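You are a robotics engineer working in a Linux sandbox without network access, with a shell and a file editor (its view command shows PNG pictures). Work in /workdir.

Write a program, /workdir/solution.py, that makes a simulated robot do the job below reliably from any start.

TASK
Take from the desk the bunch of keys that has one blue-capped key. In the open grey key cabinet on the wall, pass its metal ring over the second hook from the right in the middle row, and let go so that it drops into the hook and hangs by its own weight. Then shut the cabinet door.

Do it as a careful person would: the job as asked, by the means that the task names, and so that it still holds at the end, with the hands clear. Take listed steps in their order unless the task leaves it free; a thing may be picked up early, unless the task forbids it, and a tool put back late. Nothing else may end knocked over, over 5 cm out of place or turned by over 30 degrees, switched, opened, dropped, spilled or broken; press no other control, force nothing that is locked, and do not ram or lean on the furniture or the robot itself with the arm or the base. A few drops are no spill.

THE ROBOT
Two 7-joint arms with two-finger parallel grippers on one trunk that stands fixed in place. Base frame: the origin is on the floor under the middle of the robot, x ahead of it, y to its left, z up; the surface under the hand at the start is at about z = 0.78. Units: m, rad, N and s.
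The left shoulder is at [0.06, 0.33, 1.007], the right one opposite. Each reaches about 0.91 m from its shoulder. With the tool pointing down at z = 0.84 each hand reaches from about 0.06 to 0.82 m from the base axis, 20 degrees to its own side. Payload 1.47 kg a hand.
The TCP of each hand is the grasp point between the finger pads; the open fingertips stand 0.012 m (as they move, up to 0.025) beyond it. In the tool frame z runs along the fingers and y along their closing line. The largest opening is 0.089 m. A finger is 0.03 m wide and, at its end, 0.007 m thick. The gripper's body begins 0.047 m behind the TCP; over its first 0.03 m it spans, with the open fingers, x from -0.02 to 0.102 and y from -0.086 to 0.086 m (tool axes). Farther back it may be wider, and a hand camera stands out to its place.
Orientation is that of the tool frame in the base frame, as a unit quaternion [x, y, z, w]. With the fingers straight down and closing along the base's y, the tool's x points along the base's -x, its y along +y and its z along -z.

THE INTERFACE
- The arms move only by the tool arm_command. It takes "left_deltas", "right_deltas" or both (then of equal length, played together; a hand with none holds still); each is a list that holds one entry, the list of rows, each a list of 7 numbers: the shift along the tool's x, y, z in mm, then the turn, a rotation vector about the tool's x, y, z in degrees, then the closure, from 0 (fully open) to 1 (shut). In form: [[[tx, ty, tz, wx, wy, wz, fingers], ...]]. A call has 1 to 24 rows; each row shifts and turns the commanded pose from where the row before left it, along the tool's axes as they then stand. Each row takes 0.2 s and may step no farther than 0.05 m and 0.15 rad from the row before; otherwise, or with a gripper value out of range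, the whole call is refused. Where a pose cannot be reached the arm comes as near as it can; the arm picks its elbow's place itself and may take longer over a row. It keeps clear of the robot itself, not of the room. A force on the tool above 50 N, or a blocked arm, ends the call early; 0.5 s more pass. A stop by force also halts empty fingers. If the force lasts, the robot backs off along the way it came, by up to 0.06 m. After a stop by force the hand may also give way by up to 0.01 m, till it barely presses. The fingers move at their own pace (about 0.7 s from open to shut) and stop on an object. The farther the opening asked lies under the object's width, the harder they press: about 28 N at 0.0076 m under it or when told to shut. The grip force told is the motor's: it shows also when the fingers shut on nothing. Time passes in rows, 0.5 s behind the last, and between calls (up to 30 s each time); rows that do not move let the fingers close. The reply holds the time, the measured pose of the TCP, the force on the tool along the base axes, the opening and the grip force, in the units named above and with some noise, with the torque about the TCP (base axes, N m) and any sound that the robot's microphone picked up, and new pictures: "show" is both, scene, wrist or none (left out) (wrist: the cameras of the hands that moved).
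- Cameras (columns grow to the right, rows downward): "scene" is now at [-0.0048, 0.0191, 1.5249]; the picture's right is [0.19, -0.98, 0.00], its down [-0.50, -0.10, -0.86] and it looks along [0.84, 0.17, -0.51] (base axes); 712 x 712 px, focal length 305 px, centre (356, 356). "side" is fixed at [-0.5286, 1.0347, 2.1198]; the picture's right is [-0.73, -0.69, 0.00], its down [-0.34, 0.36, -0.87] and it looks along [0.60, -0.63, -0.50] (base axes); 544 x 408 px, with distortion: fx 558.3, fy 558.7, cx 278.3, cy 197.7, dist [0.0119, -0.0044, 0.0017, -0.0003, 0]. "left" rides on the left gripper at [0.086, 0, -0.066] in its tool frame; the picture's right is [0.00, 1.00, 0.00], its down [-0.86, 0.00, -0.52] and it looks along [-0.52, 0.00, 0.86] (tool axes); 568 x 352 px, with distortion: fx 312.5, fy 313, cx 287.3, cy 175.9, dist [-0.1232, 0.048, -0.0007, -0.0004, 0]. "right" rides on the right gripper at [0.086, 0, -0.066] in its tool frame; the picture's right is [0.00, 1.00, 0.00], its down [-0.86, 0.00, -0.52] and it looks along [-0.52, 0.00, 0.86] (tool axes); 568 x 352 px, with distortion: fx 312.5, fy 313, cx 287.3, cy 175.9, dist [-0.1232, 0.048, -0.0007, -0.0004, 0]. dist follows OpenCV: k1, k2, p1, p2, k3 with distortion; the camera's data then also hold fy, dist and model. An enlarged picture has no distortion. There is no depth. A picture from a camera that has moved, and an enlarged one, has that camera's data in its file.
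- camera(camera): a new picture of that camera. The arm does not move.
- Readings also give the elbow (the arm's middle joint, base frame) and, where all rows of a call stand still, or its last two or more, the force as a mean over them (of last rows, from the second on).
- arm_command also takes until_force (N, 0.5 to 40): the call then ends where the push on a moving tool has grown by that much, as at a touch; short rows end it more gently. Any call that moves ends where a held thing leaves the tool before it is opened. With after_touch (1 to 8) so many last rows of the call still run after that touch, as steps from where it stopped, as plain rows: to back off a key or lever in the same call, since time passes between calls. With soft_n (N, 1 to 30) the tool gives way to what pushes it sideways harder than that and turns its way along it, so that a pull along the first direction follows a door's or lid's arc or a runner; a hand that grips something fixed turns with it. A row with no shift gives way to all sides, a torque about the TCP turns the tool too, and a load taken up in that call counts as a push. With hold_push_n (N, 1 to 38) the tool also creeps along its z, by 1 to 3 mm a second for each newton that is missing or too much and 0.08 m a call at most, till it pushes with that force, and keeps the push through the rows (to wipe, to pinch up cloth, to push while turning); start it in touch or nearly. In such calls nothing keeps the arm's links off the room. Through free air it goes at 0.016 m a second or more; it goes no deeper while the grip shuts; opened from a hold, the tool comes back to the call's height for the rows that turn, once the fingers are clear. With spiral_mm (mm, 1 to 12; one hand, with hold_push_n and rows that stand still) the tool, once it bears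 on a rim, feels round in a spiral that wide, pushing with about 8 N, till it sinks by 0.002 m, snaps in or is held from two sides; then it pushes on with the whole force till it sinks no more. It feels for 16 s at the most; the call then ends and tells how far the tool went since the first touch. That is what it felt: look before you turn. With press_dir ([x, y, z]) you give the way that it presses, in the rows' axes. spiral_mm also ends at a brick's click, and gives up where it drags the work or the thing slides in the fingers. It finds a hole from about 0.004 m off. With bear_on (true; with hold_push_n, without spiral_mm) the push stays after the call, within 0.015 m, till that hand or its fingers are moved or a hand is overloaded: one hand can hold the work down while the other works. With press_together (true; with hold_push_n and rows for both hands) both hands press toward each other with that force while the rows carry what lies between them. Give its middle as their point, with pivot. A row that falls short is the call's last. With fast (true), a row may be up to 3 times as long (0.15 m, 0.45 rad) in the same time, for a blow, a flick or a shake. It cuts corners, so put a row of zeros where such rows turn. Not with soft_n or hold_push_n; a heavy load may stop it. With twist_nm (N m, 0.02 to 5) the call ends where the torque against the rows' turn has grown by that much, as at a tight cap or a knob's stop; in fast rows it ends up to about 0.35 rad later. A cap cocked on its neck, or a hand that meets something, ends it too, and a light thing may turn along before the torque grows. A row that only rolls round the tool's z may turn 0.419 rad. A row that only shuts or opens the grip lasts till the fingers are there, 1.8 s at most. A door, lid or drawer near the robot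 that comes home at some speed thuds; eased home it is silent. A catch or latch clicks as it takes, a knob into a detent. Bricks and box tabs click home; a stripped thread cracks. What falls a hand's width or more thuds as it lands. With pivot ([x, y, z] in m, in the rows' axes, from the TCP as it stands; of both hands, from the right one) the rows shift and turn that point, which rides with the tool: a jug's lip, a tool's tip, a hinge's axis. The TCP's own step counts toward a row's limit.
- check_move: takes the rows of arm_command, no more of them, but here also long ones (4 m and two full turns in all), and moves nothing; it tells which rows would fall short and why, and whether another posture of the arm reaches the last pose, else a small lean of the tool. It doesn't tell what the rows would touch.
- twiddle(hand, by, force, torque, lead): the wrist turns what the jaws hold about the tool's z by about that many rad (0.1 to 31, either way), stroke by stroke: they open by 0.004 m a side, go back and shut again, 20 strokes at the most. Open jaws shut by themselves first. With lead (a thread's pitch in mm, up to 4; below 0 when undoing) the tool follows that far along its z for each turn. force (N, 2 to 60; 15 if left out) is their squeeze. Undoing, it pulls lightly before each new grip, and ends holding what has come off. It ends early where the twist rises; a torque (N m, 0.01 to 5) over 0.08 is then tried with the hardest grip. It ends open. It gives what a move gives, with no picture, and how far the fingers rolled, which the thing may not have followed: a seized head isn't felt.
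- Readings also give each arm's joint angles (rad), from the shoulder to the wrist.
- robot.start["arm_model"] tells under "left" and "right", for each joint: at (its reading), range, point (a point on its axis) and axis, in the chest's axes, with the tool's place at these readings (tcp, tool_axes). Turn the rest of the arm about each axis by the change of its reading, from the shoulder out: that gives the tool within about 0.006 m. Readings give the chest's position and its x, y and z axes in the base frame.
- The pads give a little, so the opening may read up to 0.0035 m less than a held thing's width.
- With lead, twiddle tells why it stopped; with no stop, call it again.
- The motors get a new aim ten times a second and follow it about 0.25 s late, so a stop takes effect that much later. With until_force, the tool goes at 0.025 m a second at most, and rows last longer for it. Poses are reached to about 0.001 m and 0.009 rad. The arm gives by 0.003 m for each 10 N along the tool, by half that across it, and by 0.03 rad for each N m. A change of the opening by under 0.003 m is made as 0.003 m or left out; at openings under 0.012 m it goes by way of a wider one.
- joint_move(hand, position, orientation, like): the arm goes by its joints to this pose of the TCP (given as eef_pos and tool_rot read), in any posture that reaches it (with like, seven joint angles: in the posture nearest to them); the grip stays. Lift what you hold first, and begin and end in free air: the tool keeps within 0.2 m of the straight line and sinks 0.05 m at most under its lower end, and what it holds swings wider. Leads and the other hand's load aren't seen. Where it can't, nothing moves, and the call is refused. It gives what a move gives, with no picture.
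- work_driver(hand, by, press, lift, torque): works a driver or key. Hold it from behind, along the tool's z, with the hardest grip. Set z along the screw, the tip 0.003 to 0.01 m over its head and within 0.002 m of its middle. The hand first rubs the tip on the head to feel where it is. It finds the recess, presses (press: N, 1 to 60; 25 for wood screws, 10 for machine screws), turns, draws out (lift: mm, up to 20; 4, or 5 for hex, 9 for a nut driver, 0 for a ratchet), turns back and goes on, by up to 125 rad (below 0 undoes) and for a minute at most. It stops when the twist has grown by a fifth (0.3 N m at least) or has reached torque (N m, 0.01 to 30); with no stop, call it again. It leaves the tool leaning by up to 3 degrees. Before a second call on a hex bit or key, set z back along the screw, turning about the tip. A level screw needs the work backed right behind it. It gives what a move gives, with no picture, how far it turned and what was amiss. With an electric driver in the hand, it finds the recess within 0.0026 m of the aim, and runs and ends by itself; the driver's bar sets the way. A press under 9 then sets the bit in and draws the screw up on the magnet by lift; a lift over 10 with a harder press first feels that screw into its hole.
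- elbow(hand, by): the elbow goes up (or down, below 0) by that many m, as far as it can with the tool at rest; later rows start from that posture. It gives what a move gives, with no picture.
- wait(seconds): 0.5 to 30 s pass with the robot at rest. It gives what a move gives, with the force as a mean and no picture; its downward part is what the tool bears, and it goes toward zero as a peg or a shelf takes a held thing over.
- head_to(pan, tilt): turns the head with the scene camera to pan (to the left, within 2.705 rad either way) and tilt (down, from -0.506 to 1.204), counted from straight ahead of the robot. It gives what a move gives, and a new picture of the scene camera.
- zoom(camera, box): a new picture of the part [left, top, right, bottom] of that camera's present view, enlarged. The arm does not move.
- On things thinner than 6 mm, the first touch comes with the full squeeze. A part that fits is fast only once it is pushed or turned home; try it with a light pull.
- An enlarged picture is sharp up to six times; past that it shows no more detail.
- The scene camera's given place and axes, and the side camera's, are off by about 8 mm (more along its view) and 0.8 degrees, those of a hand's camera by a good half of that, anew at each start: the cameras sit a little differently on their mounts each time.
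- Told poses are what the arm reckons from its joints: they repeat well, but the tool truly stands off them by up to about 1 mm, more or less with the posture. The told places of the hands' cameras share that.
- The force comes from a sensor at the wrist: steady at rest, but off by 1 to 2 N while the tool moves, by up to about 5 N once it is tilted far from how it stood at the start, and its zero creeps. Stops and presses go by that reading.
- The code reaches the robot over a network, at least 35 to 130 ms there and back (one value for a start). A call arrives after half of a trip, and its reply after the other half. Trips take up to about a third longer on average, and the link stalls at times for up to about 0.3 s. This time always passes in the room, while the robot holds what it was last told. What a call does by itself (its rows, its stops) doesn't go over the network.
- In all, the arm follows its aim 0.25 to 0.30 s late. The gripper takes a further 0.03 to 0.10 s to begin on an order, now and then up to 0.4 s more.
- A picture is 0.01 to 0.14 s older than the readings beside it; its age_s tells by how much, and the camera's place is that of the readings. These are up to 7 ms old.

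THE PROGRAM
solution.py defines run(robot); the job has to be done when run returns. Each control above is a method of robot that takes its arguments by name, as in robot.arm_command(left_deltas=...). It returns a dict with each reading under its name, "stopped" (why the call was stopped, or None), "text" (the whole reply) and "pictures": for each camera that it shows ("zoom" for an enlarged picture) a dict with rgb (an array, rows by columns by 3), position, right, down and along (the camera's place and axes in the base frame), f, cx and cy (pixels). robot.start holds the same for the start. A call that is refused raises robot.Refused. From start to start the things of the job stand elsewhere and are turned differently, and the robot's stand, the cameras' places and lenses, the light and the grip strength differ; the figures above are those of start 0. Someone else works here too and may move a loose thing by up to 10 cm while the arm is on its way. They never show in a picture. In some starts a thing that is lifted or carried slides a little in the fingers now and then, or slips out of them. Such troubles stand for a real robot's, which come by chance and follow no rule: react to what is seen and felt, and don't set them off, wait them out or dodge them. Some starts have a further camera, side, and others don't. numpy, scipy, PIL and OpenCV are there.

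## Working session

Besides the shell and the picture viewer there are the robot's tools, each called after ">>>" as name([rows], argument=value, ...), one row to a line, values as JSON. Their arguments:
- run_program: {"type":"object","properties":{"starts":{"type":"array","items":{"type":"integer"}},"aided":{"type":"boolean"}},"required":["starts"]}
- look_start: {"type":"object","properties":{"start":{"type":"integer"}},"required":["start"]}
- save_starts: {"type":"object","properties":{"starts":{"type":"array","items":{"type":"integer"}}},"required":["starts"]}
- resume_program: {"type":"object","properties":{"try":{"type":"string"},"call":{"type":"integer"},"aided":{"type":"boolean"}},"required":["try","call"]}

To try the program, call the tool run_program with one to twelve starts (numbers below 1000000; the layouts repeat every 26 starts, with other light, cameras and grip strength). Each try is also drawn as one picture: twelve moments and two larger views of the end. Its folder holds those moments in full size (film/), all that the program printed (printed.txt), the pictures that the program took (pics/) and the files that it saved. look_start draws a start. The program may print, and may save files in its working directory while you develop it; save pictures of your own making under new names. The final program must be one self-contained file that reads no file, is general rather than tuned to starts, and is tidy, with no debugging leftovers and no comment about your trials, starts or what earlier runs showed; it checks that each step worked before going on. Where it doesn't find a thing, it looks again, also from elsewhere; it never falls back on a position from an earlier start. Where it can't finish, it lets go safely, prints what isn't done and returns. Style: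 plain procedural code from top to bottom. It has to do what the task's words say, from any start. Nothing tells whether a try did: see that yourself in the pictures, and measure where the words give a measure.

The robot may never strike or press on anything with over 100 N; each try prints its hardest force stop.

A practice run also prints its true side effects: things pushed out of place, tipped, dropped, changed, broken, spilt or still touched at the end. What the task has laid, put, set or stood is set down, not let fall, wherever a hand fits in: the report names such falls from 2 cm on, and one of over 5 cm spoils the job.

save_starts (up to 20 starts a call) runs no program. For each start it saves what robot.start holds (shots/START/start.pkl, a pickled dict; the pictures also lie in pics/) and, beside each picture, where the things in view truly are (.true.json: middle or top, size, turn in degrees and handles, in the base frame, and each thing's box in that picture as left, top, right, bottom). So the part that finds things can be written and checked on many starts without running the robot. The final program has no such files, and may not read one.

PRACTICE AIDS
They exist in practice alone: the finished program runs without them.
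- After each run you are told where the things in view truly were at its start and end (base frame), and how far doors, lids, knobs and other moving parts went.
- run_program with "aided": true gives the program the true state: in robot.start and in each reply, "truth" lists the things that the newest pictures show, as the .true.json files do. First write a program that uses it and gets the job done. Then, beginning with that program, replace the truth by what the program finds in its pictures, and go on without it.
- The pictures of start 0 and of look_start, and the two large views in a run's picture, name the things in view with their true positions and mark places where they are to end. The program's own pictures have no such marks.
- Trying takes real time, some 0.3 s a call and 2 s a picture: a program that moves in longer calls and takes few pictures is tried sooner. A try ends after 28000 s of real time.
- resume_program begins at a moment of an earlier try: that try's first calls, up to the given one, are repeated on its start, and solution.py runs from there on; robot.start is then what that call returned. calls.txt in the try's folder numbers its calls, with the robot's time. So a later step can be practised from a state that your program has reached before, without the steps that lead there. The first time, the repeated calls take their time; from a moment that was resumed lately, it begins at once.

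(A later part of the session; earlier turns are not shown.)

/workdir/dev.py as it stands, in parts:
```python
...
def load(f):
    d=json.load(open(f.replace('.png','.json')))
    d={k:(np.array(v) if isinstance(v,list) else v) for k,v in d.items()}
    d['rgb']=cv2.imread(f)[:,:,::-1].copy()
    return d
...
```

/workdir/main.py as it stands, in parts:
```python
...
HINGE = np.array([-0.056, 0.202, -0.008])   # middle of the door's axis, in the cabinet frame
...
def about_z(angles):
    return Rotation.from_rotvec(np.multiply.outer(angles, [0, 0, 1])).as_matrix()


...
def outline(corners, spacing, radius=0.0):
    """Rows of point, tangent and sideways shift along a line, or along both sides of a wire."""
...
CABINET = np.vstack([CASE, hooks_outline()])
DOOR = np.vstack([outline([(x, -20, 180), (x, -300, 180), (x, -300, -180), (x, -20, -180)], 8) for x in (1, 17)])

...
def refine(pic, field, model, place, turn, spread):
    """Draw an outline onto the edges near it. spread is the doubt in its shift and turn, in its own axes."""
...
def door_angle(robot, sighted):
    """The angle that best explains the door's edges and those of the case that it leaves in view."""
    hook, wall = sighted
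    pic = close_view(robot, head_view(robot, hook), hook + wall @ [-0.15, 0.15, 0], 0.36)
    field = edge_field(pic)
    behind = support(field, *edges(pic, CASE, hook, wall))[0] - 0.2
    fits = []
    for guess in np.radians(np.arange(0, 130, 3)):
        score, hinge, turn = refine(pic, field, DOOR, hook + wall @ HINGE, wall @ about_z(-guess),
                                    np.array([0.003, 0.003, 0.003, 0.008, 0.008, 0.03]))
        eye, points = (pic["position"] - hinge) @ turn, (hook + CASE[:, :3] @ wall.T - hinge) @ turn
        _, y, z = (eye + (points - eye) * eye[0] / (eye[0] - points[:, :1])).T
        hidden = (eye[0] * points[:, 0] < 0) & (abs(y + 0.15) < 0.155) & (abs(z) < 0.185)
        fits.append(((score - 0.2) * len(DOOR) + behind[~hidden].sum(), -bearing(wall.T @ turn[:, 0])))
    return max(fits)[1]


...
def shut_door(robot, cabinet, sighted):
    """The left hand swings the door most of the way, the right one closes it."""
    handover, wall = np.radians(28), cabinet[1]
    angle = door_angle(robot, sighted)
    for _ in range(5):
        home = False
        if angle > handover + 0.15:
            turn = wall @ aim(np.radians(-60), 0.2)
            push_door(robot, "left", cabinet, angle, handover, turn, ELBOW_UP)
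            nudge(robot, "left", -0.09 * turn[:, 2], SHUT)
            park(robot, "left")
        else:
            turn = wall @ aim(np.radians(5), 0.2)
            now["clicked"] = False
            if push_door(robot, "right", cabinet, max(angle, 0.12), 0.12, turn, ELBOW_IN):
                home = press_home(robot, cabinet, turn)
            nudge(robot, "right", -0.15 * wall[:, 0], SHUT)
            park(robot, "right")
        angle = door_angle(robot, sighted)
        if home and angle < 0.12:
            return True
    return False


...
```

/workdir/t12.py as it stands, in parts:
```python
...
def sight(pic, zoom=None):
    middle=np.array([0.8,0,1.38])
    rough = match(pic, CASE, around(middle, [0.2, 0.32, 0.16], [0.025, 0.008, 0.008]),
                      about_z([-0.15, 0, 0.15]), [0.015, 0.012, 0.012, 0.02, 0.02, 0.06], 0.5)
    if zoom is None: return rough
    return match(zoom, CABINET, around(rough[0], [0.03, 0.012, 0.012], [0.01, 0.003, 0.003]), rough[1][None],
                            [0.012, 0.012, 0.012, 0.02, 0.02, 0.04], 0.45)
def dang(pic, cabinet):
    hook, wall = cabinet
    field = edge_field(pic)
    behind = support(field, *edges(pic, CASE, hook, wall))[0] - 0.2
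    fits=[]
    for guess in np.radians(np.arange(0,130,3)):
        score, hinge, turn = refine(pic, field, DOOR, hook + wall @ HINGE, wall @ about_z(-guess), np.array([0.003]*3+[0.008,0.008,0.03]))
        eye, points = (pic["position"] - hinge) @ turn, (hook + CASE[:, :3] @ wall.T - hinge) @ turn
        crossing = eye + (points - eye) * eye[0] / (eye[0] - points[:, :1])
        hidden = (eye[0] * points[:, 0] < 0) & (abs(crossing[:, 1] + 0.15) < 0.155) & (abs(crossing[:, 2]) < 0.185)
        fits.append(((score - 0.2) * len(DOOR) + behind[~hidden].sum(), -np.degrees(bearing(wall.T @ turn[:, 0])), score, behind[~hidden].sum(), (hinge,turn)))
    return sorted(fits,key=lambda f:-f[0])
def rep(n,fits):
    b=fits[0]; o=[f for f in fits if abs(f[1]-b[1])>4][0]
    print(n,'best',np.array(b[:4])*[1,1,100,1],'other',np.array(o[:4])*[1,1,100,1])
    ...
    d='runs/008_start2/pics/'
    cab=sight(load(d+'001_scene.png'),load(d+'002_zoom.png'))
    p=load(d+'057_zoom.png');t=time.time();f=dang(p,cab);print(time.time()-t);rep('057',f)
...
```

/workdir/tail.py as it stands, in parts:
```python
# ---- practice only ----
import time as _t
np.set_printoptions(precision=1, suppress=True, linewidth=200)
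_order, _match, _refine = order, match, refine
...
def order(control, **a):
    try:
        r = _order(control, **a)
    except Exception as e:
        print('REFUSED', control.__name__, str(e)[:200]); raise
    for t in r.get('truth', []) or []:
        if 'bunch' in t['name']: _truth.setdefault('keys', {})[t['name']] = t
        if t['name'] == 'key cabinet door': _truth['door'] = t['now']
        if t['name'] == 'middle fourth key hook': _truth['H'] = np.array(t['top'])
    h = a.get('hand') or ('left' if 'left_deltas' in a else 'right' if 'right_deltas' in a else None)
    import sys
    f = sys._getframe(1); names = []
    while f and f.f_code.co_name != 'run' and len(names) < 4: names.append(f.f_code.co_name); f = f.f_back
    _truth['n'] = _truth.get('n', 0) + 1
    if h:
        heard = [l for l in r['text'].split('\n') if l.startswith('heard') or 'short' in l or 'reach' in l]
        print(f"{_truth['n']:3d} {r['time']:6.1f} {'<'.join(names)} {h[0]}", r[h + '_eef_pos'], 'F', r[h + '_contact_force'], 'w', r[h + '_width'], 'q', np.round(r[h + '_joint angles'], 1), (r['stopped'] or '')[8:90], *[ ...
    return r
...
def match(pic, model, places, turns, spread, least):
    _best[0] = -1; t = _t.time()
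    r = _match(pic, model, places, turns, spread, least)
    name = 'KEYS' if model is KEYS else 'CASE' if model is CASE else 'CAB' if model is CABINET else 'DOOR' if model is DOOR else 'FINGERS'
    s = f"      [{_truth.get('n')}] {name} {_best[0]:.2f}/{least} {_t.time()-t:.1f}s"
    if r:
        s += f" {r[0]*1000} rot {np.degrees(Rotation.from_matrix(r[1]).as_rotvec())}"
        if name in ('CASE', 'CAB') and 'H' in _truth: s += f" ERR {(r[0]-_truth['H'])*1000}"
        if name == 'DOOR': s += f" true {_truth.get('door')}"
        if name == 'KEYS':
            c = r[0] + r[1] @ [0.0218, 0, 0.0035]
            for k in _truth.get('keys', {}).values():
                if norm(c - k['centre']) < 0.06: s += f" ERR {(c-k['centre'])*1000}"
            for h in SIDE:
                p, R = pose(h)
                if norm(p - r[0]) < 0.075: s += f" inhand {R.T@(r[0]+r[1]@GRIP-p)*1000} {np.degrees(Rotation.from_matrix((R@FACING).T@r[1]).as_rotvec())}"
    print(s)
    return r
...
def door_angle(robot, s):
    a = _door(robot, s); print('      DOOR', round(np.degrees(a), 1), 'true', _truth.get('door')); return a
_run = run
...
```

View /workdir/v/a.jpg

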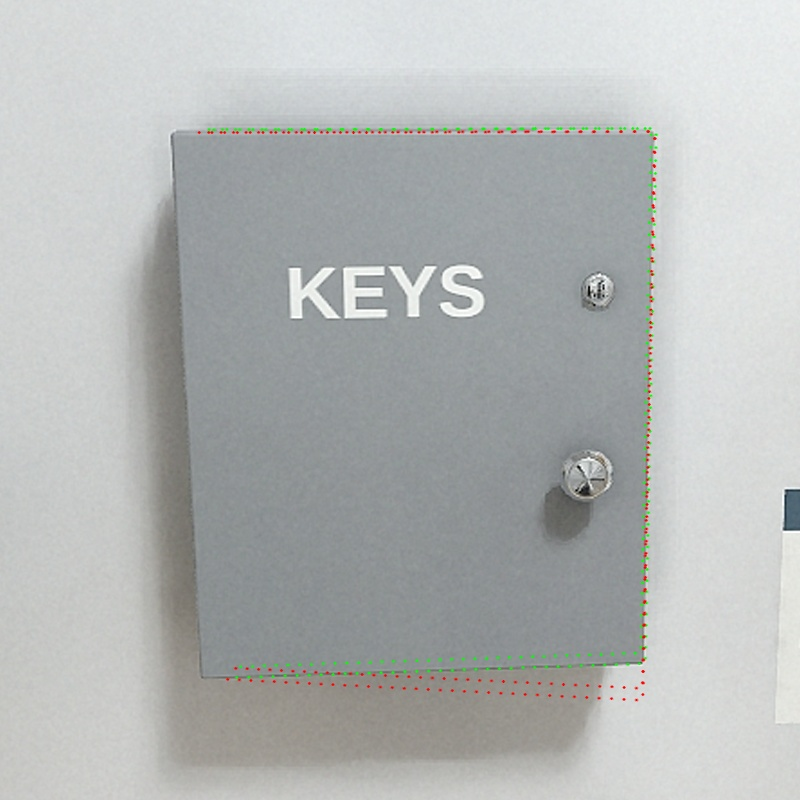

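```bash
cd /workdir && python3 - <<'EOF'
s=open('t12.py').read()
s=s.replace("        score, hinge, turn = refine(pic, field, DOOR,","        model = DOOR if (pic['position'] - hook - wall @ HINGE) @ wall @ about_z(-guess)[:, 0] > 0 else DOOR[:len(DOOR)//2]\n        score, hinge, turn = refine(pic, field, model,").replace("* len(DOOR) +","* len(model) +")
open('t12.py','w').write(s)
EOF
cat > t13.py <<'EOF'
from t12 import *
for d in sorted(glob.glob('runs/009_*/pics/')):
    cab=sight(load(d+'001_scene.png'),load(d+'002_zoom.png'))
    fs=sorted(glob.glob(d+'*zoom.png'))
    for x in fs[2:]:
        p=load(x)
        if p['along'][2]<-0.5: continue
        f=dang(p,cab);rep(x,f)
EOF
python3 t13.py; python3 t12.py | tail -28 | cut -c1-100
```

```text
runs/009_start0/pics/056_zoom.png best [539.1 105.5  57.  454.1] other [489.9  75.2  35.6 454.1]
runs/009_start0/pics/068_zoom.png best [211.5  27.2 114.1 103.3] other [112.4  19.9  70.7  54.1]
runs/009_start0/pics/080_zoom.png best [79.6 -0.4 89.2  0. ] other [50.4 12.  63.8  0. ]
runs/009_start1/pics/077_zoom.png best [511.1 105.1  58.8 421.7] other [449.3  90.9  32.  421.7]
runs/009_start1/pics/088_zoom.png best [136.7  28.8  90.3  55.9] other [93.  39.1 28.1 83.6]
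runs/009_start1/pics/099_zoom.png best [80.7 -0.9 90.2  0. ] other [60.2  7.4 72.4  0. ]
runs/009_start1/pics/118_zoom.png best [80.5 -1.  90.   0. ] other [59.6  7.3 71.8  0. ]
runs/009_start1/pics/136_zoom.png best [81.1 -1.  90.5  0. ] other [60.2  7.4 72.4  0. ]
runs/009_start1/pics/154_zoom.png best [80.7 -1.  90.1  0. ] other [60.   7.3 72.2  0. ]
runs/009_start2/pics/048_zoom.png best [590.7 104.9  65.5 486.2] other [524.5  78.5  36.6 486.2]
runs/009_start2/pics/060_zoom.png best [133.8  29.2  92.2  50.7] other [76.1 39.  26.6 68.5]
runs/009_start2/pics/072_zoom.png best [82.4  0.8 91.6  0. ] other [60.9  7.2 72.9  0. ]
runs/009_start2/pics/092_zoom.png best [82.3  0.9 91.6  0. ] other [59.3  7.3 71.6  0. ]
runs/009_start2/pics/111_zoom.png best [82.8  0.8 92.   0. ] other [59.3  7.6 71.5  0. ]
runs/009_start2/pics/129_zoom.png best [81.   0.8 90.5  0. ] other [60.2  7.  72.3  0. ]
006_start0/pics/003_scene.png best [461.8 106.2  61.  367.6] other [402.5  78.7  35.2 367.6]
006_start0/pics/006_scene.png best [498.4 106.8  75.2 371.5] other [465.2 101.4  60.7 371.7]
006_start0/pics/015_scene.png best [377.8 106.2  56.2 294.6] other [343.8  91.7  41.4 294.6]
006_start0/pics/024_scene.png best [402.5 106.2  58.9 312.9] other [366.6  93.4  43.3 312.9]
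006_start0/pics/029_scene.png best [501.6 106.7  74.9 375.3] other [469.8 101.3  61.  375.5]
006_start0/pics/030_scene.png best [420.5  69.3 105.8 321.9] other [292.1  60.7  12.1 301.2]
006_start0/pics/031_scene.png best [202.7  35.4  86.3 126.5] other [122.5  46.4  41.5  97.8]
006_start0/pics/032_scene.png best [80.2  2.8 89.7  0. ] other [73.3  8.1 83.7  0. ]
006_start0/pics/035_scene.png best [76.9 -0.7 86.9  0. ] other [71.6  5.7 82.3  0. ]
006_start0/pics/036_scene.png best [77.6 -0.5 87.5  0. ] other [72.2  5.7 82.8  0. ]
006_start0/pics/037_scene.png best [77.9 -0.5 87.7  0. ] other [72.7  5.7 83.3  0. ]
006_start0/pics/038_scene.png best [74.8 -0.5 85.   0. ] other [70.7  6.  81.4  0. ]
006_start0/pics/039_scene.png best [77.6 -0.7 87.5  0. ] other [71.6  5.7 82.2  0. ]
006_start1/pics/001_scene.png best [441.4 108.2  64.4 339.2] other [421.5 103.4  55.5 339.7]
006_start1/pics/004_scene.png best [444.2 108.1  67.3 335.4] other [421.8 103.3  57.3 336. ]
006_start1/pics/011_scene.png best [433.9 108.2  64.6 331.3] other [412.8 103.3  55.2 331.9]
006_start1/pics/013_scene.png best [446.2 108.1  66.1 340.3] other [424.7 103.3  56.4 341. ]
006_start1/pics/016_scene.png best [446.9 108.1  66.8 339.3] other [424.8 103.4  56.9 339.8]
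006_start1/pics/023_scene.png best [344.1 108.2  65.5 239.4] other [323.  103.4  56.1 240.1]
006_start1/pics/032_scene.png best [365.9 108.2  65.3 261.7] other [344.9 103.4  55.9 262.3]
006_start1/pics/038_scene.png best [443.7 108.1  63.5 343.7] other [423.  103.3  54.3 344.3]
006_start1/pics/039_scene.png best [354.   72.9 107.2 253.7] other [233.1  64.5  11.5 242.9]
006_start1/pics/040_scene.png best [129.2  41.3  71.4  70. ] other [123.   36.2  82.5  51.2]
006_start1/pics/041_scene.png best [71.  -0.8 81.8  0. ] other [64.8  3.3 76.3  0. ]
006_start1/pics/043_scene.png best [74.3 -0.6 84.6  0. ] other [63.3  6.8 75.   0. ]
006_start1/pics/044_scene.png best [73.7 -0.6 84.1  0. ] other [63.4  7.  75.1  0. ]
006_start1/pics/045_scene.png best [73.8 -0.6 84.2  0. ] other [63.8  6.8 75.4  0. ]
006_start1/pics/046_scene.png best [81.1 -1.  90.5  0. ] other [64.8 14.  76.3  0. ]
```

```bash
cd /workdir && cut -c1-230 runs/009_start1/printed.txt | head -80
```

```text
      [1] CASE 0.73/0.5 4.6s [ 769.   -44.  1392.7] rot [-0.6  0.2  2.2] ERR [3.  9.  4.7]
      [2] CAB 0.71/0.45 0.3s [ 763.9  -44.5 1392.1] rot [-0.9 -0.7  0.3] ERR [-2.1  8.5  4.1]
  3    6.9 glide<<genexpr><travel<park l [0.2598, 0.4601, 1.1198] F [-0.2, 0.1, -0.5] w 0.0148 q [ 1.3 -1.4 -0.5  2.1 -0.7  2.3 -2.4] 
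      [5] KEYS 0.57/0.33 0.5s [270.4 -77.  787.6] rot [ -1.6  -1.8 -37.8] ERR [-1.4  8.8  8.9]
  6   11.7 glide<<genexpr><travel r [0.3201, -0.0995, 1.0497] F [0.3, 0.0, 0.4] w 0.0148 q [ 1.1 -0.5 -0.3  2.2 -0.2  1.4 -2.3] 
  7   13.8 swing<pick_up r [0.2916, -0.0939, 0.924] F [0.2, 0.1, 0.1] w 0.0148 q [ 0.2 -0.5  0.6  2.6  0.3  1.  -1.9] 
      [8] FINGERS 1.23/0.75 0.6s [293.8 -90.6 918.9] rot [ -58.3 -170.2    0.2]
      [8] KEYS 0.68/0.33 0.4s [271.8 -86.5 777.4] rot [ -0.5  -3.3 -37.4] ERR [-0.1 -0.6 -0.9]
  9   15.7 glide<pick_up r [0.3125, -0.1178, 0.8957] F [0.4, 0.5, 0.0] w 0.0148 q [ 0.2 -0.4  0.5  2.6  0.3  0.9 -2. ] 
 10   19.1 glide<pick_up r [0.3128, -0.1172, 0.8278] F [0.4, 0.5, 0.0] w 0.0148 q [ 0.1 -0.3  0.6  2.7  0.2  0.6 -2. ] 
      [11] KEYS 0.67/0.33 0.4s [271.3 -87.1 777.9] rot [ -0.1  -2.  -37.1] ERR [-0.5 -1.2 -0.9] inhand [ 0.4 -1.4 23.2] [ 0.3 -1.7  0.1]
 12   20.5 glide<pinch<pick_up r [0.3124, -0.1187, 0.8162] F [0.2, 0.1, -0.5] w 0.0148 q [ 0.1 -0.2  0.6  2.7  0.2  0.6 -2. ] 
 13   23.2 glide<pinch<pick_up r [0.3134, -0.1182, 0.8048] F [0.0, 0.1, 0.7] w 0.0148 q [ 0.1 -0.2  0.6  2.7  0.2  0.6 -1.9] in row 10 (right hand): the force on the tool changed by as much as was asked; the
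      [14] KEYS 0.68/0.33 0.9s [271.3 -86.8 779.4] rot [ -0.2  -0.6 -37.3] ERR [-0.4 -1.   0.1] inhand [ 1.1 -0.6 -0.1] [ 0.  -0.5 -0.3]
 15   24.7 glide<nudge<pinch<pick_up r [0.3134, -0.1182, 0.8048] F [0.2, 0.6, 0.5] w 0.0148 q [ 0.1 -0.2  0.6  2.7  0.2  0.6 -1.9] 
 16   26.0 set_fingers<pinch<pick_up r [0.3134, -0.1182, 0.8048] F [-0.1, 0.2, 0.2] w 0.0087 q [ 0.1 -0.2  0.6  2.7  0.2  0.6 -1.9] 
 17   27.7 glide<nudge<pinch<pick_up r [0.3133, -0.119, 0.8454] F [0.0, 0.2, 0.4] w 0.0 q [ 0.2 -0.3  0.6  2.7  0.3  0.7 -2. ] in row 6 (right hand): the held thing left the tool; the commanded pose is now the
 18   28.9 glide<nudge<pick_up r [0.3124, -0.1193, 0.9353] F [-0.4, 0.3, -0.2] w 0.0148 q [ 0.2 -0.5  0.5  2.6  0.3  1.1 -2. ] 
 19   30.0 swing<pick_up r [0.2929, -0.1028, 0.9158] F [0.3, 0.1, 0.2] w 0.0148 q [ 0.2 -0.5  0.6  2.6  0.3  1.  -2. ] 
      [20] KEYS 0.71/0.33 0.7s [273.5 -87.1 777.6] rot [  0.1  -3.3 -36.8] ERR [-0.2 -1.1 -0.8]
 21   31.5 glide<pick_up r [0.3147, -0.1178, 0.8941] F [0.2, 0.1, -0.1] w 0.0148 q [ 0.2 -0.4  0.5  2.6  0.3  0.9 -2. ] 
 22   34.8 glide<pick_up r [0.3149, -0.1183, 0.828] F [0.2, 0.4, 0.1] w 0.0148 q [ 0.1 -0.2  0.6  2.7  0.2  0.7 -2. ] 
      [23] KEYS 0.67/0.33 0.2s [273.2 -87.6 778.4] rot [  0.1  -1.8 -36.9] ERR [-0.5 -1.6 -0.5] inhand [ 0.8 -0.8 23.1] [ 0.6 -1.6 -0.2]
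 24   36.2 glide<pinch<pick_up r [0.3148, -0.1182, 0.817] F [-0.2, 0.8, 0.4] w 0.0148 q [ 0.1 -0.2  0.6  2.7  0.2  0.6 -2. ] 
 25   38.9 glide<pinch<pick_up r [0.3152, -0.1183, 0.8049] F [-0.4, 0.2, 0.4] w 0.0148 q [ 0.1 -0.2  0.6  2.7  0.2  0.6 -1.9] in row 11 (right hand): the force on the tool changed by as much as was asked; the
      [26] KEYS 0.69/0.33 0.7s [273.1 -87.1 779.2] rot [ -0.2  -0.5 -37.2] ERR [-0.6 -1.3 -0.1] inhand [ 0.8 -0.6  0.2] [-0.1 -0.6 -0.4]
 27   40.5 glide<nudge<pinch<pick_up r [0.3152, -0.1183, 0.8049] F [-0.3, 0.2, 0.0] w 0.0148 q [ 0.1 -0.2  0.6  2.7  0.2  0.6 -1.9] 
 28   41.7 set_fingers<pinch<pick_up r [0.3152, -0.1183, 0.8049] F [0.1, 0.4, -0.2] w 0.0087 q [ 0.1 -0.2  0.6  2.7  0.2  0.6 -1.9] 
 29   43.3 glide<nudge<pinch<pick_up r [0.3149, -0.1182, 0.8405] F [0.2, 0.1, 0.1] w 0.0 q [ 0.2 -0.3  0.6  2.7  0.2  0.7 -2. ] in row 6 (right hand): the held thing left the tool; the commanded pose is now the
 30   44.5 glide<nudge<pick_up r [0.3147, -0.1179, 0.931] F [0.4, 0.1, 0.3] w 0.0148 q [ 0.2 -0.5  0.5  2.6  0.2  1.  -2. ] 
 31   45.6 swing<pick_up r [0.295, -0.103, 0.9156] F [0.5, 0.0, -0.3] w 0.0148 q [ 0.2 -0.5  0.6  2.6  0.3  1.  -2. ] 
      [32] KEYS 0.69/0.33 0.9s [275.  -87.  777.1] rot [  0.1  -3.9 -37.2] ERR [ 0.1 -0.1 -1.1]
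 33   47.2 glide<pick_up r [0.3159, -0.1189, 0.895] F [0.4, 0.3, -0.1] w 0.0148 q [ 0.1 -0.4  0.5  2.6  0.3  0.9 -2. ] 
 34   50.5 glide<pick_up r [0.3158, -0.1177, 0.8279] F [0.3, 0.6, 0.0] w 0.0148 q [ 0.1 -0.2  0.6  2.7  0.2  0.6 -2. ] 
      [35] KEYS 0.68/0.33 0.3s [274.7 -87.5 778.1] rot [  0.1  -1.9 -37.3] ERR [-0.  -0.7 -0.7] inhand [-0.  -1.2 23.2] [ 0.5 -1.7 -0.1]
 36   51.9 glide<pinch<pick_up r [0.3169, -0.1194, 0.8164] F [0.6, 0.2, 0.3] w 0.0148 q [ 0.1 -0.2  0.6  2.7  0.2  0.6 -2. ] 
 37   54.5 glide<pinch<pick_up r [0.3165, -0.1183, 0.805] F [0.6, 0.3, 0.6] w 0.0148 q [ 0.1 -0.2  0.6  2.7  0.2  0.6 -1.9] in row 10 (right hand): the force on the tool changed by as much as was asked; the
      [38] KEYS 0.69/0.33 0.7s [274.5 -87.3 779.2] rot [ -0.1  -0.6 -37.5] ERR [-0.2 -0.6 -0. ] inhand [ 0.6 -1.1  0.2] [ 0.5 -0.4 -0.3]
 39   56.1 glide<nudge<pinch<pick_up r [0.3165, -0.1183, 0.8051] F [0.3, 0.5, 0.0] w 0.0148 q [ 0.1 -0.2  0.6  2.7  0.2  0.6 -1.9] 
 40   57.3 set_fingers<pinch<pick_up r [0.3165, -0.1183, 0.805] F [0.6, 0.6, 0.0] w 0.0087 q [ 0.1 -0.2  0.6  2.7  0.2  0.6 -1.9] 
 41   59.2 glide<nudge<pinch<pick_up r [0.3158, -0.1188, 0.8454] F [0.2, 0.5, -0.4] w 0.0087 q [ 0.1 -0.3  0.6  2.7  0.2  0.7 -2. ] 
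 42   60.6 glide<nudge r [0.3161, -0.1189, 0.9358] F [-0.3, 0.7, -0.8] w 0.0087 q [ 0.2 -0.5  0.5  2.5  0.2  1.1 -2. ] 
 43   63.8 swing r [0.3838, -0.047, 0.98] F [0.1, 0.4, -0.5] w 0.0084 q [-0.2 -0.2  0.8  2.2  0.2  1.1  0. ] 
 44   67.7 glide<hang r [0.5951, -0.0474, 1.3902] F [0.1, 0.1, 0.0] w 0.0084 q [-0.8 -0.5  1.1  1.9  0.1 -0.1  0.3] 
      [45] CAB 0.45/0.22 0.5s [ 767.7  -53.3 1388.4] rot [-0.7 -0.1 -0.1] ERR [ 1.7 -0.3  0.4]
      [45] KEYS 0.62/0.33 0.6s [ 627.6  -40.1 1439.3] rot [ 110.6   10.5 -129.7] inhand [ 1.9 -0.2  0.4] [ 0.9 -8.8  0.2]
 46   70.4 glide<hang r [0.689, -0.0597, 1.3459] F [0.0, 0.0, 0.2] w 0.0084 q [-1.6 -0.4  1.7  1.7 -0.  -0.2  0.4] 
      [47] CAB 0.41/0.22 0.8s [ 767.4  -52.4 1388.1] rot [-0.8 -0.4 -0.1] ERR [1.4 0.6 0.1]
      [47] KEYS 0.59/0.33 0.7s [ 722.1  -53.3 1395.3] rot [ 110.6   10.8 -131. ] inhand [ 2.5 -0.2  0.4] [ 0.8 -9.9 -0. ]
 48   72.8 glide<hang r [0.7114, -0.0588, 1.3429] F [0.7, 0.1, 0.1] w 0.0084 q [-1.8 -0.4  1.9  1.6 -0.1 -0.2  0.4] 
      [49] CAB 0.39/0.22 0.7s [ 767.   -52.2 1388.1] rot [-0.8 -0.4 -0.1] ERR [1.  0.8 0.1]
      [49] KEYS 0.60/0.33 1.1s [ 744.3  -51.7 1392.4] rot [ 110.5   11.  -129.9] inhand [ 2.4 -0.1  0.6] [ 0.6 -9.3  0.1]
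 50   76.9 glide<hang r [0.7354, -0.0577, 1.3348] F [0.5, 0.0, 0.4] w 0.0084 q [-2.  -0.4  2.1  1.6 -0.1 -0.2  0.4] 
      [51] CAB 0.39/0.22 1.2s [ 766.   -52.3 1388. ] rot [-0.8 -0.9 -0.3] ERR [0.  0.7 0. ]
      [51] KEYS 0.57/0.33 1.1s [ 766.9  -50.6 1384.9] rot [ 112.2   10.7 -128.5] inhand [ 2.2 -0.1  0.5] [ 0.8 -7.8  0.4]
 52   81.0 glide<nudge<ring_on_hook<hang r [0.7356, -0.0583, 1.3284] F [0.5, -0.5, 1.3] w 0.0084 q [-1.9 -0.4  2.1  1.6 -0.1 -0.2  0.4] in row 10 (right hand): the force on the tool changed by as much as was asked; the
 53   81.8 glide<nudge<ring_on_hook<hang r [0.736, -0.0583, 1.3313] F [0.4, 0.1, 0.2] w 0.0084 q [-2.  -0.4  2.1  1.6 -0.1 -0.2  0.4] 
 54   83.1 set_fingers<hang r [0.7359, -0.0583, 1.3315] F [0.5, 0.2, 0.7] w 0.0148 q [-2.  -0.4  2.1  1.6 -0.1 -0.2  0.4] 
 55   85.6 glide<nudge<hang r [0.6721, -0.0721, 1.3314] F [0.4, -0.4, 0.5] w 0.0148 q [-1.4 -0.4  1.6  1.8  0.  -0.3  0.4] 
      [57] KEYS 0.56/0.33 0.3s [ 770.4  -52.  1378.4] rot [ 119.3    5.7 -127. ]
 58   88.9 glide<nudge r [0.5839, -0.0714, 1.3316] F [0.5, 0.0, 0.6] w 0.0148 q [-0.7 -0.5  1.   2.1  0.1 -0.3  0.3] 
 59   92.5 glide<<genexpr><travel r [0.3824, -0.0451, 0.9813] F [0.2, 0.2, 0.1] w 0.0148 q [-0.1 -0.2  0.8  2.1  0.2  1.1  0.4] 
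 60   96.6 glide<<genexpr><travel<park r [0.2612, -0.4604, 1.1199] F [0.8, -0.1, 0.2] w 0.0148 q [-0.3 -0.8 -0.2  2.2 -0.1  1.7 -0.6] 
      DOOR 105.1 true 105.0
 63  100.1 set_fingers<push_door<shut_door l [0.2598, 0.4603, 1.1201] F [-0.4, 0.6, -0.3] w 0.0 q [ 1.3 -1.4 -0.5  2.1 -0.7  2.3 -2.4] 
 64  103.2 swing<push_door<shut_door l [0.3934, 0.3128, 1.1725] F [-0.7, -0.4, 0.5] w 0.0 q [-0.6 -0.7 -0.1  2.5  1.3  1.7 -1.9] 
 65  104.5 glide<push_door<shut_door l [0.4627, 0.2927, 1.2335] F [-0.5, -0.3, 0.7] w 0.0 q [-0.5 -0.5 -0.   2.3  1.4  1.5 -1.8] 
 66  109.9 glide<push_door<shut_door l [0.4707, 0.0473, 1.2328] F [-1.1, -0.3, 0.6] w 0.0 q [-0.4 -0.7  0.6  2.3  1.8  1.  -1.6] 
 67  113.4 glide<push_door<shut_door l [0.5698, -0.0542, 1.2329] F [-0.8, -0.2, 0.8] w 0.0 q [-0.6 -0.1  1.1  1.9  1.7  0.6 -1.7] 
 68  114.7 glide<nudge<shut_door l [0.5258, 0.0222, 1.2501] F [-0.6, -0.7, 0.1] w 0.0 q [-0.6 -0.5  0.8  2.1  1.8  1.  -1.6] 
 69  118.5 glide<<genexpr><travel<park l [0.2592, 0.4591, 1.1194] F [-0.2, 0.4, -0.2] w 0.0148 q [-0.8 -0.8  0.1  2.2  0.1  1.7 -1.8] 
      DOOR 27.9 true 28.2
 72  122.2 set_fingers<push_door<shut_door r [0.2616, -0.4602, 1.1199] F [0.5, 0.0, -0.2] w 0.0 q [-0.3 -0.8 -0.2  2.2 -0.1  1.7 -0.6] 
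 73  126.0 swing<push_door<shut_door r [0.446, -0.0356, 1.1732] F [0.5, -0.2, 0.3] w 0.0 q [ 0.1 -0.6  0.6  2.4 -1.4  0.4  1.8] 
 74  127.5 glide<push_door<shut_door r [0.5176, -0.0568, 1.2331] F [0.5, 0.1, 0.4] w 0.0 q [ 0.1 -0.5  0.4  2.2 -1.4  0.3  1.7] 
 75  130.9 glide<push_door<shut_door r [0.6474, -0.109, 1.2332] F [1.0, -0.3, 0.6] w 0.0 q [-0.1 -0.1  0.4  1.9 -1.7  0.2  1.8]  heard: click
 76  134.6 glide<press_home<shut_door r [0.683, -0.1112, 1.2332] F [-0.2, 0.0, 0.2] w 0.0 q [-0.1  0.   0.4  1.8 -1.7  0.2  1.8] in row 15 (right hand): the force on the tool changed by as much as was asked; the
 77  136.4 glide<nudge<shut_door r [0.5332, -0.1113, 1.2339] F [0.5, 0.2, 0.6] w 0.0 q [ 0.  -0.5  0.3  2.3 -1.5  0.2  1.7] 
 78  140.0 glide<<genexpr><travel<park r [0.2615, -0.462, 1.1216] F [0.6, -0.2, 0.1] w 0.0148 q [ 0.6 -1.  -0.5  2.2 -0.5  1.9  0. ] 
      DOOR 9.7 true -0.0
```

```bash
cd /workdir && python3 - <<'EOF'
s=open('main.py').read()
s=s.replace('''        score, hinge, turn = refine(pic, field, DOOR, hook + wall @ HINGE, wall @ about_z(-guess),
                                    np.array([0.003, 0.003, 0.003, 0.008, 0.008, 0.03]))
''','''        hinge, turn = hook + wall @ HINGE, wall @ about_z(-guess)
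        model = np.vstack([DOOR_OUTSIDE, DOOR_INSIDE]) if (pic["position"] - hinge) @ turn[:, 0] > 0 else DOOR_OUTSIDE
        score, hinge, turn = refine(pic, field, model, hinge, turn, np.array([0.003, 0.003, 0.003, 0.008, 0.008, 0.03]))
''').replace("(score - 0.2) * len(DOOR)","(score - 0.2) * len(model)")
s=s.replace('''DOOR = np.vstack([outline([(x, -20, 180), (x, -300, 180), (x, -300, -180), (x, -20, -180)], 8) for x in (1, 17)])''',
'''DOOR_OUTSIDE, DOOR_INSIDE = (outline([(x, -20, 180), (x, -300, 180), (x, -300, -180), (x, -20, -180)], 8) for x in (1, 17))''')
s=s.replace("if home and angle < 0.12:","if home and angle < 0.08:")
open('main.py','w').write(s)
t=open('tail.py').read()
t=t.replace("'DOOR' if model is DOOR else ","")
open('tail.py','w').write(t)
EOF
cat main.py tail.py > solution.py; grep -h "inhand\|left the tool" runs/009_start0/printed.txt runs/009_start2/printed.txt runs/008_start2/printed.txt | sed 's/.*\(\[ *[0-9]*\] KEYS [0-9.]*\).*inhand/\1 inhand/' ; cat runs/009_start1/calls.txt | sed -n 15,24p | cut -c1-250; ls runs/009_start1 runs/009_start1/film
```

```text
[19] KEYS 0.63 inhand [ 0.6 -1.3 21.6] [ 0.8 -1.7 -0.4]
[22] KEYS 0.66 inhand [ 0.6 -0.5 -0.8] [ 0.6 -1.8  0.1]
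[29] KEYS 0.67 inhand [-0.2 -1.1 -0.1] [ 1.1 -0.7 -0.9]
[31] KEYS 0.67 inhand [-0.9 -1.1  0.1] [ 0.9 -1.  -0.8]
[33] KEYS 0.65 inhand [-0.8 -0.7  0.2] [ 0.8 -0.3 -0.7]
[35] KEYS 0.63 inhand [-1.  -0.9  0.6] [ 0.8 -0.2 -0.9]
[11] KEYS 0.59 inhand [ 0.7 -0.7 19.8] [ 1.1  0.4 -0.7]
[14] KEYS 0.59 inhand [-0.2 -1.1 -0.5] [ 0.9 -0.1  0.1]
[21] KEYS 0.59 inhand [ 0.3 -1.5 -0.3] [ 1.  -1.2 -0.7]
[23] KEYS 0.58 inhand [-0.  -0.9 -0.5] [ 0.8 -1.3 -0.7]
[25] KEYS 0.60 inhand [-0.3 -0.6  0.2] [ 0.7 -1.1 -0.7]
[27] KEYS 0.61 inhand [-0.3 -0.6 -0.5] [ 0.4 -0.2 -0.7]
[19] KEYS 0.60 inhand [-0.7 -1.6 21. ] [ 1.2  0.3 -0.1]
[22] KEYS 0.60 inhand [-0.1 -1.2 -0.7] [ 0.9 -0.5 -0.2]
[29] KEYS 0.60 inhand [-0.2 -1.2 -0.4] [ 1.1 -1.2 -0.7]
[31] KEYS 0.58 inhand [-0.4 -0.9 -0.2] [ 1.1 -1.  -0.8]
[33] KEYS 0.61 inhand [-0.1 -0.8 -0.3] [ 0.8 -0.8 -0.7]
[35] KEYS 0.62 inhand [-0.3 -0.4 -0.3] [ 0.6 -0.2 -0.6]
15 24.7 s arm_command
16 26.0 s arm_command
17 27.7 s arm_command
18 28.9 s arm_command
19 30.0 s joint_move
20 30.1 s camera
21 31.5 s arm_command
22 34.8 s arm_command
23 34.9 s camera
24 36.2 s arm_command
runs/009_start1:
calls.txt
film
film.png
pics
printed.txt
solution.py

runs/009_start1/film:
00_0s.png
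01_9s.png
02_25s.png
03_47s.png
04_68s.png
05_87s.png
06_104s.png
07_126s.png
08_150s.png
09_178s.png
10_211s.png
11_227s.png
```

View /workdir/runs/009_start1/film.png

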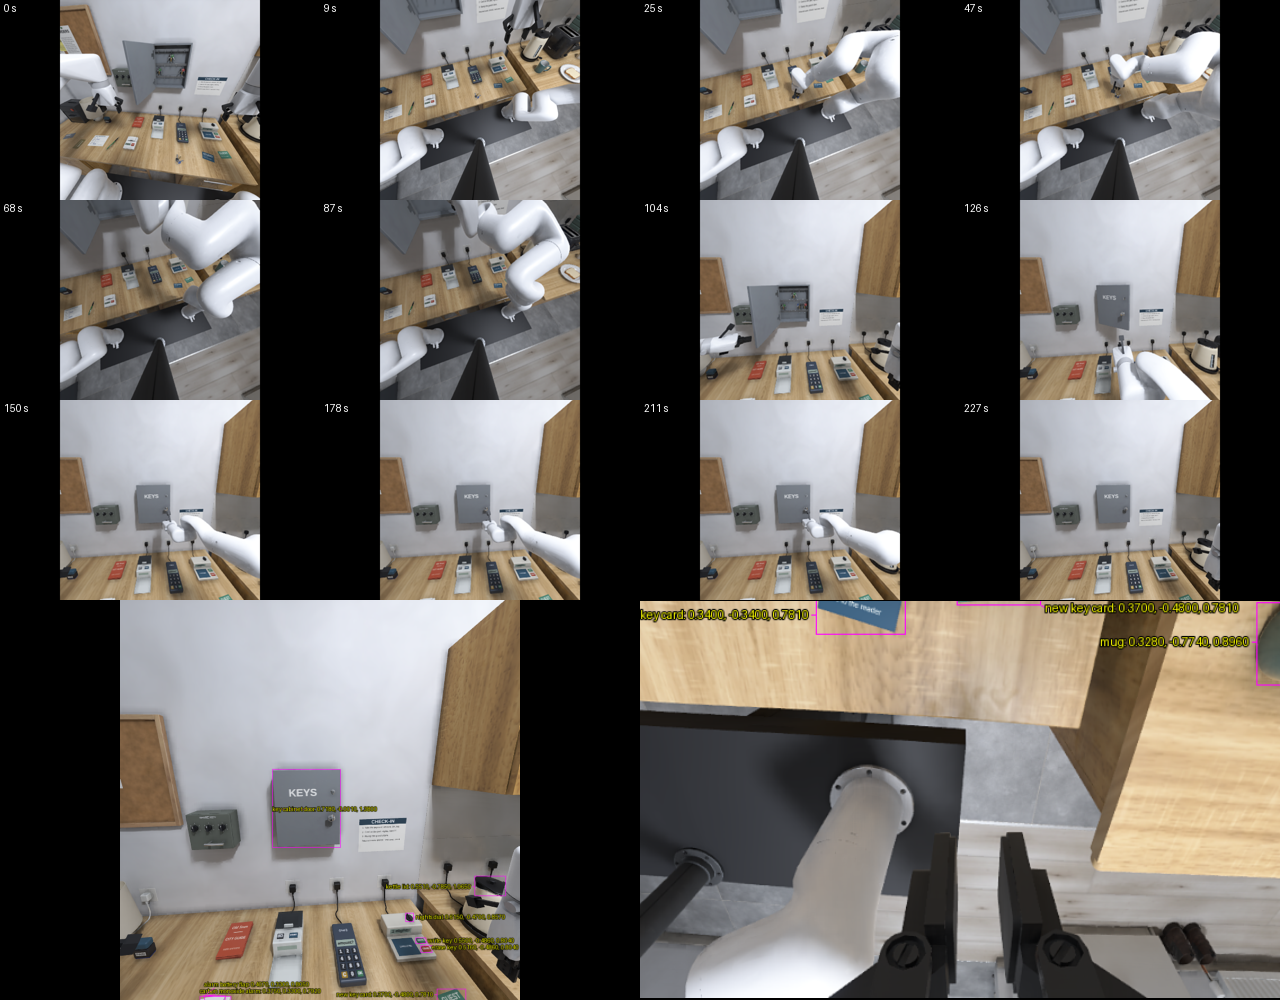

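```bash
cd /workdir && python3 - <<'EOF'
t=open('tail.py').read()
t=t.replace("import time as _t\n","import time as _t, builtins as _b\ndef log(*a):\n    with open('log.txt', 'a') as f: _b.print(*a, file=f)\n")
head,rest=t.split("np.set_printoptions",1)
rest=rest.replace("print('REFUSED'","log('REFUSED'").replace('print(f"{_truth','log(f"{_truth').replace("    print(s)","    log(s)").replace("print('      DOOR'","log('      DOOR'")
rest=rest.replace("'w', r[h + '_width'],","'w', r[h + '_width'], 'g', r[h + '_grasp_force'],")
open('tail.py','w').write(head+"np.set_printoptions"+rest)
EOF
cat main.py tail.py > solution.py; python3 -c "import solution"; grep -n "print(" tail.py
```

```text
6:    with open('log.txt', 'a') as f: _b.print(*a, file=f)
57:    print('cal', {h: e * 1000 for h, e in camera_error.items()}, 'calls', _truth['n'], 'time', now['time'])
```

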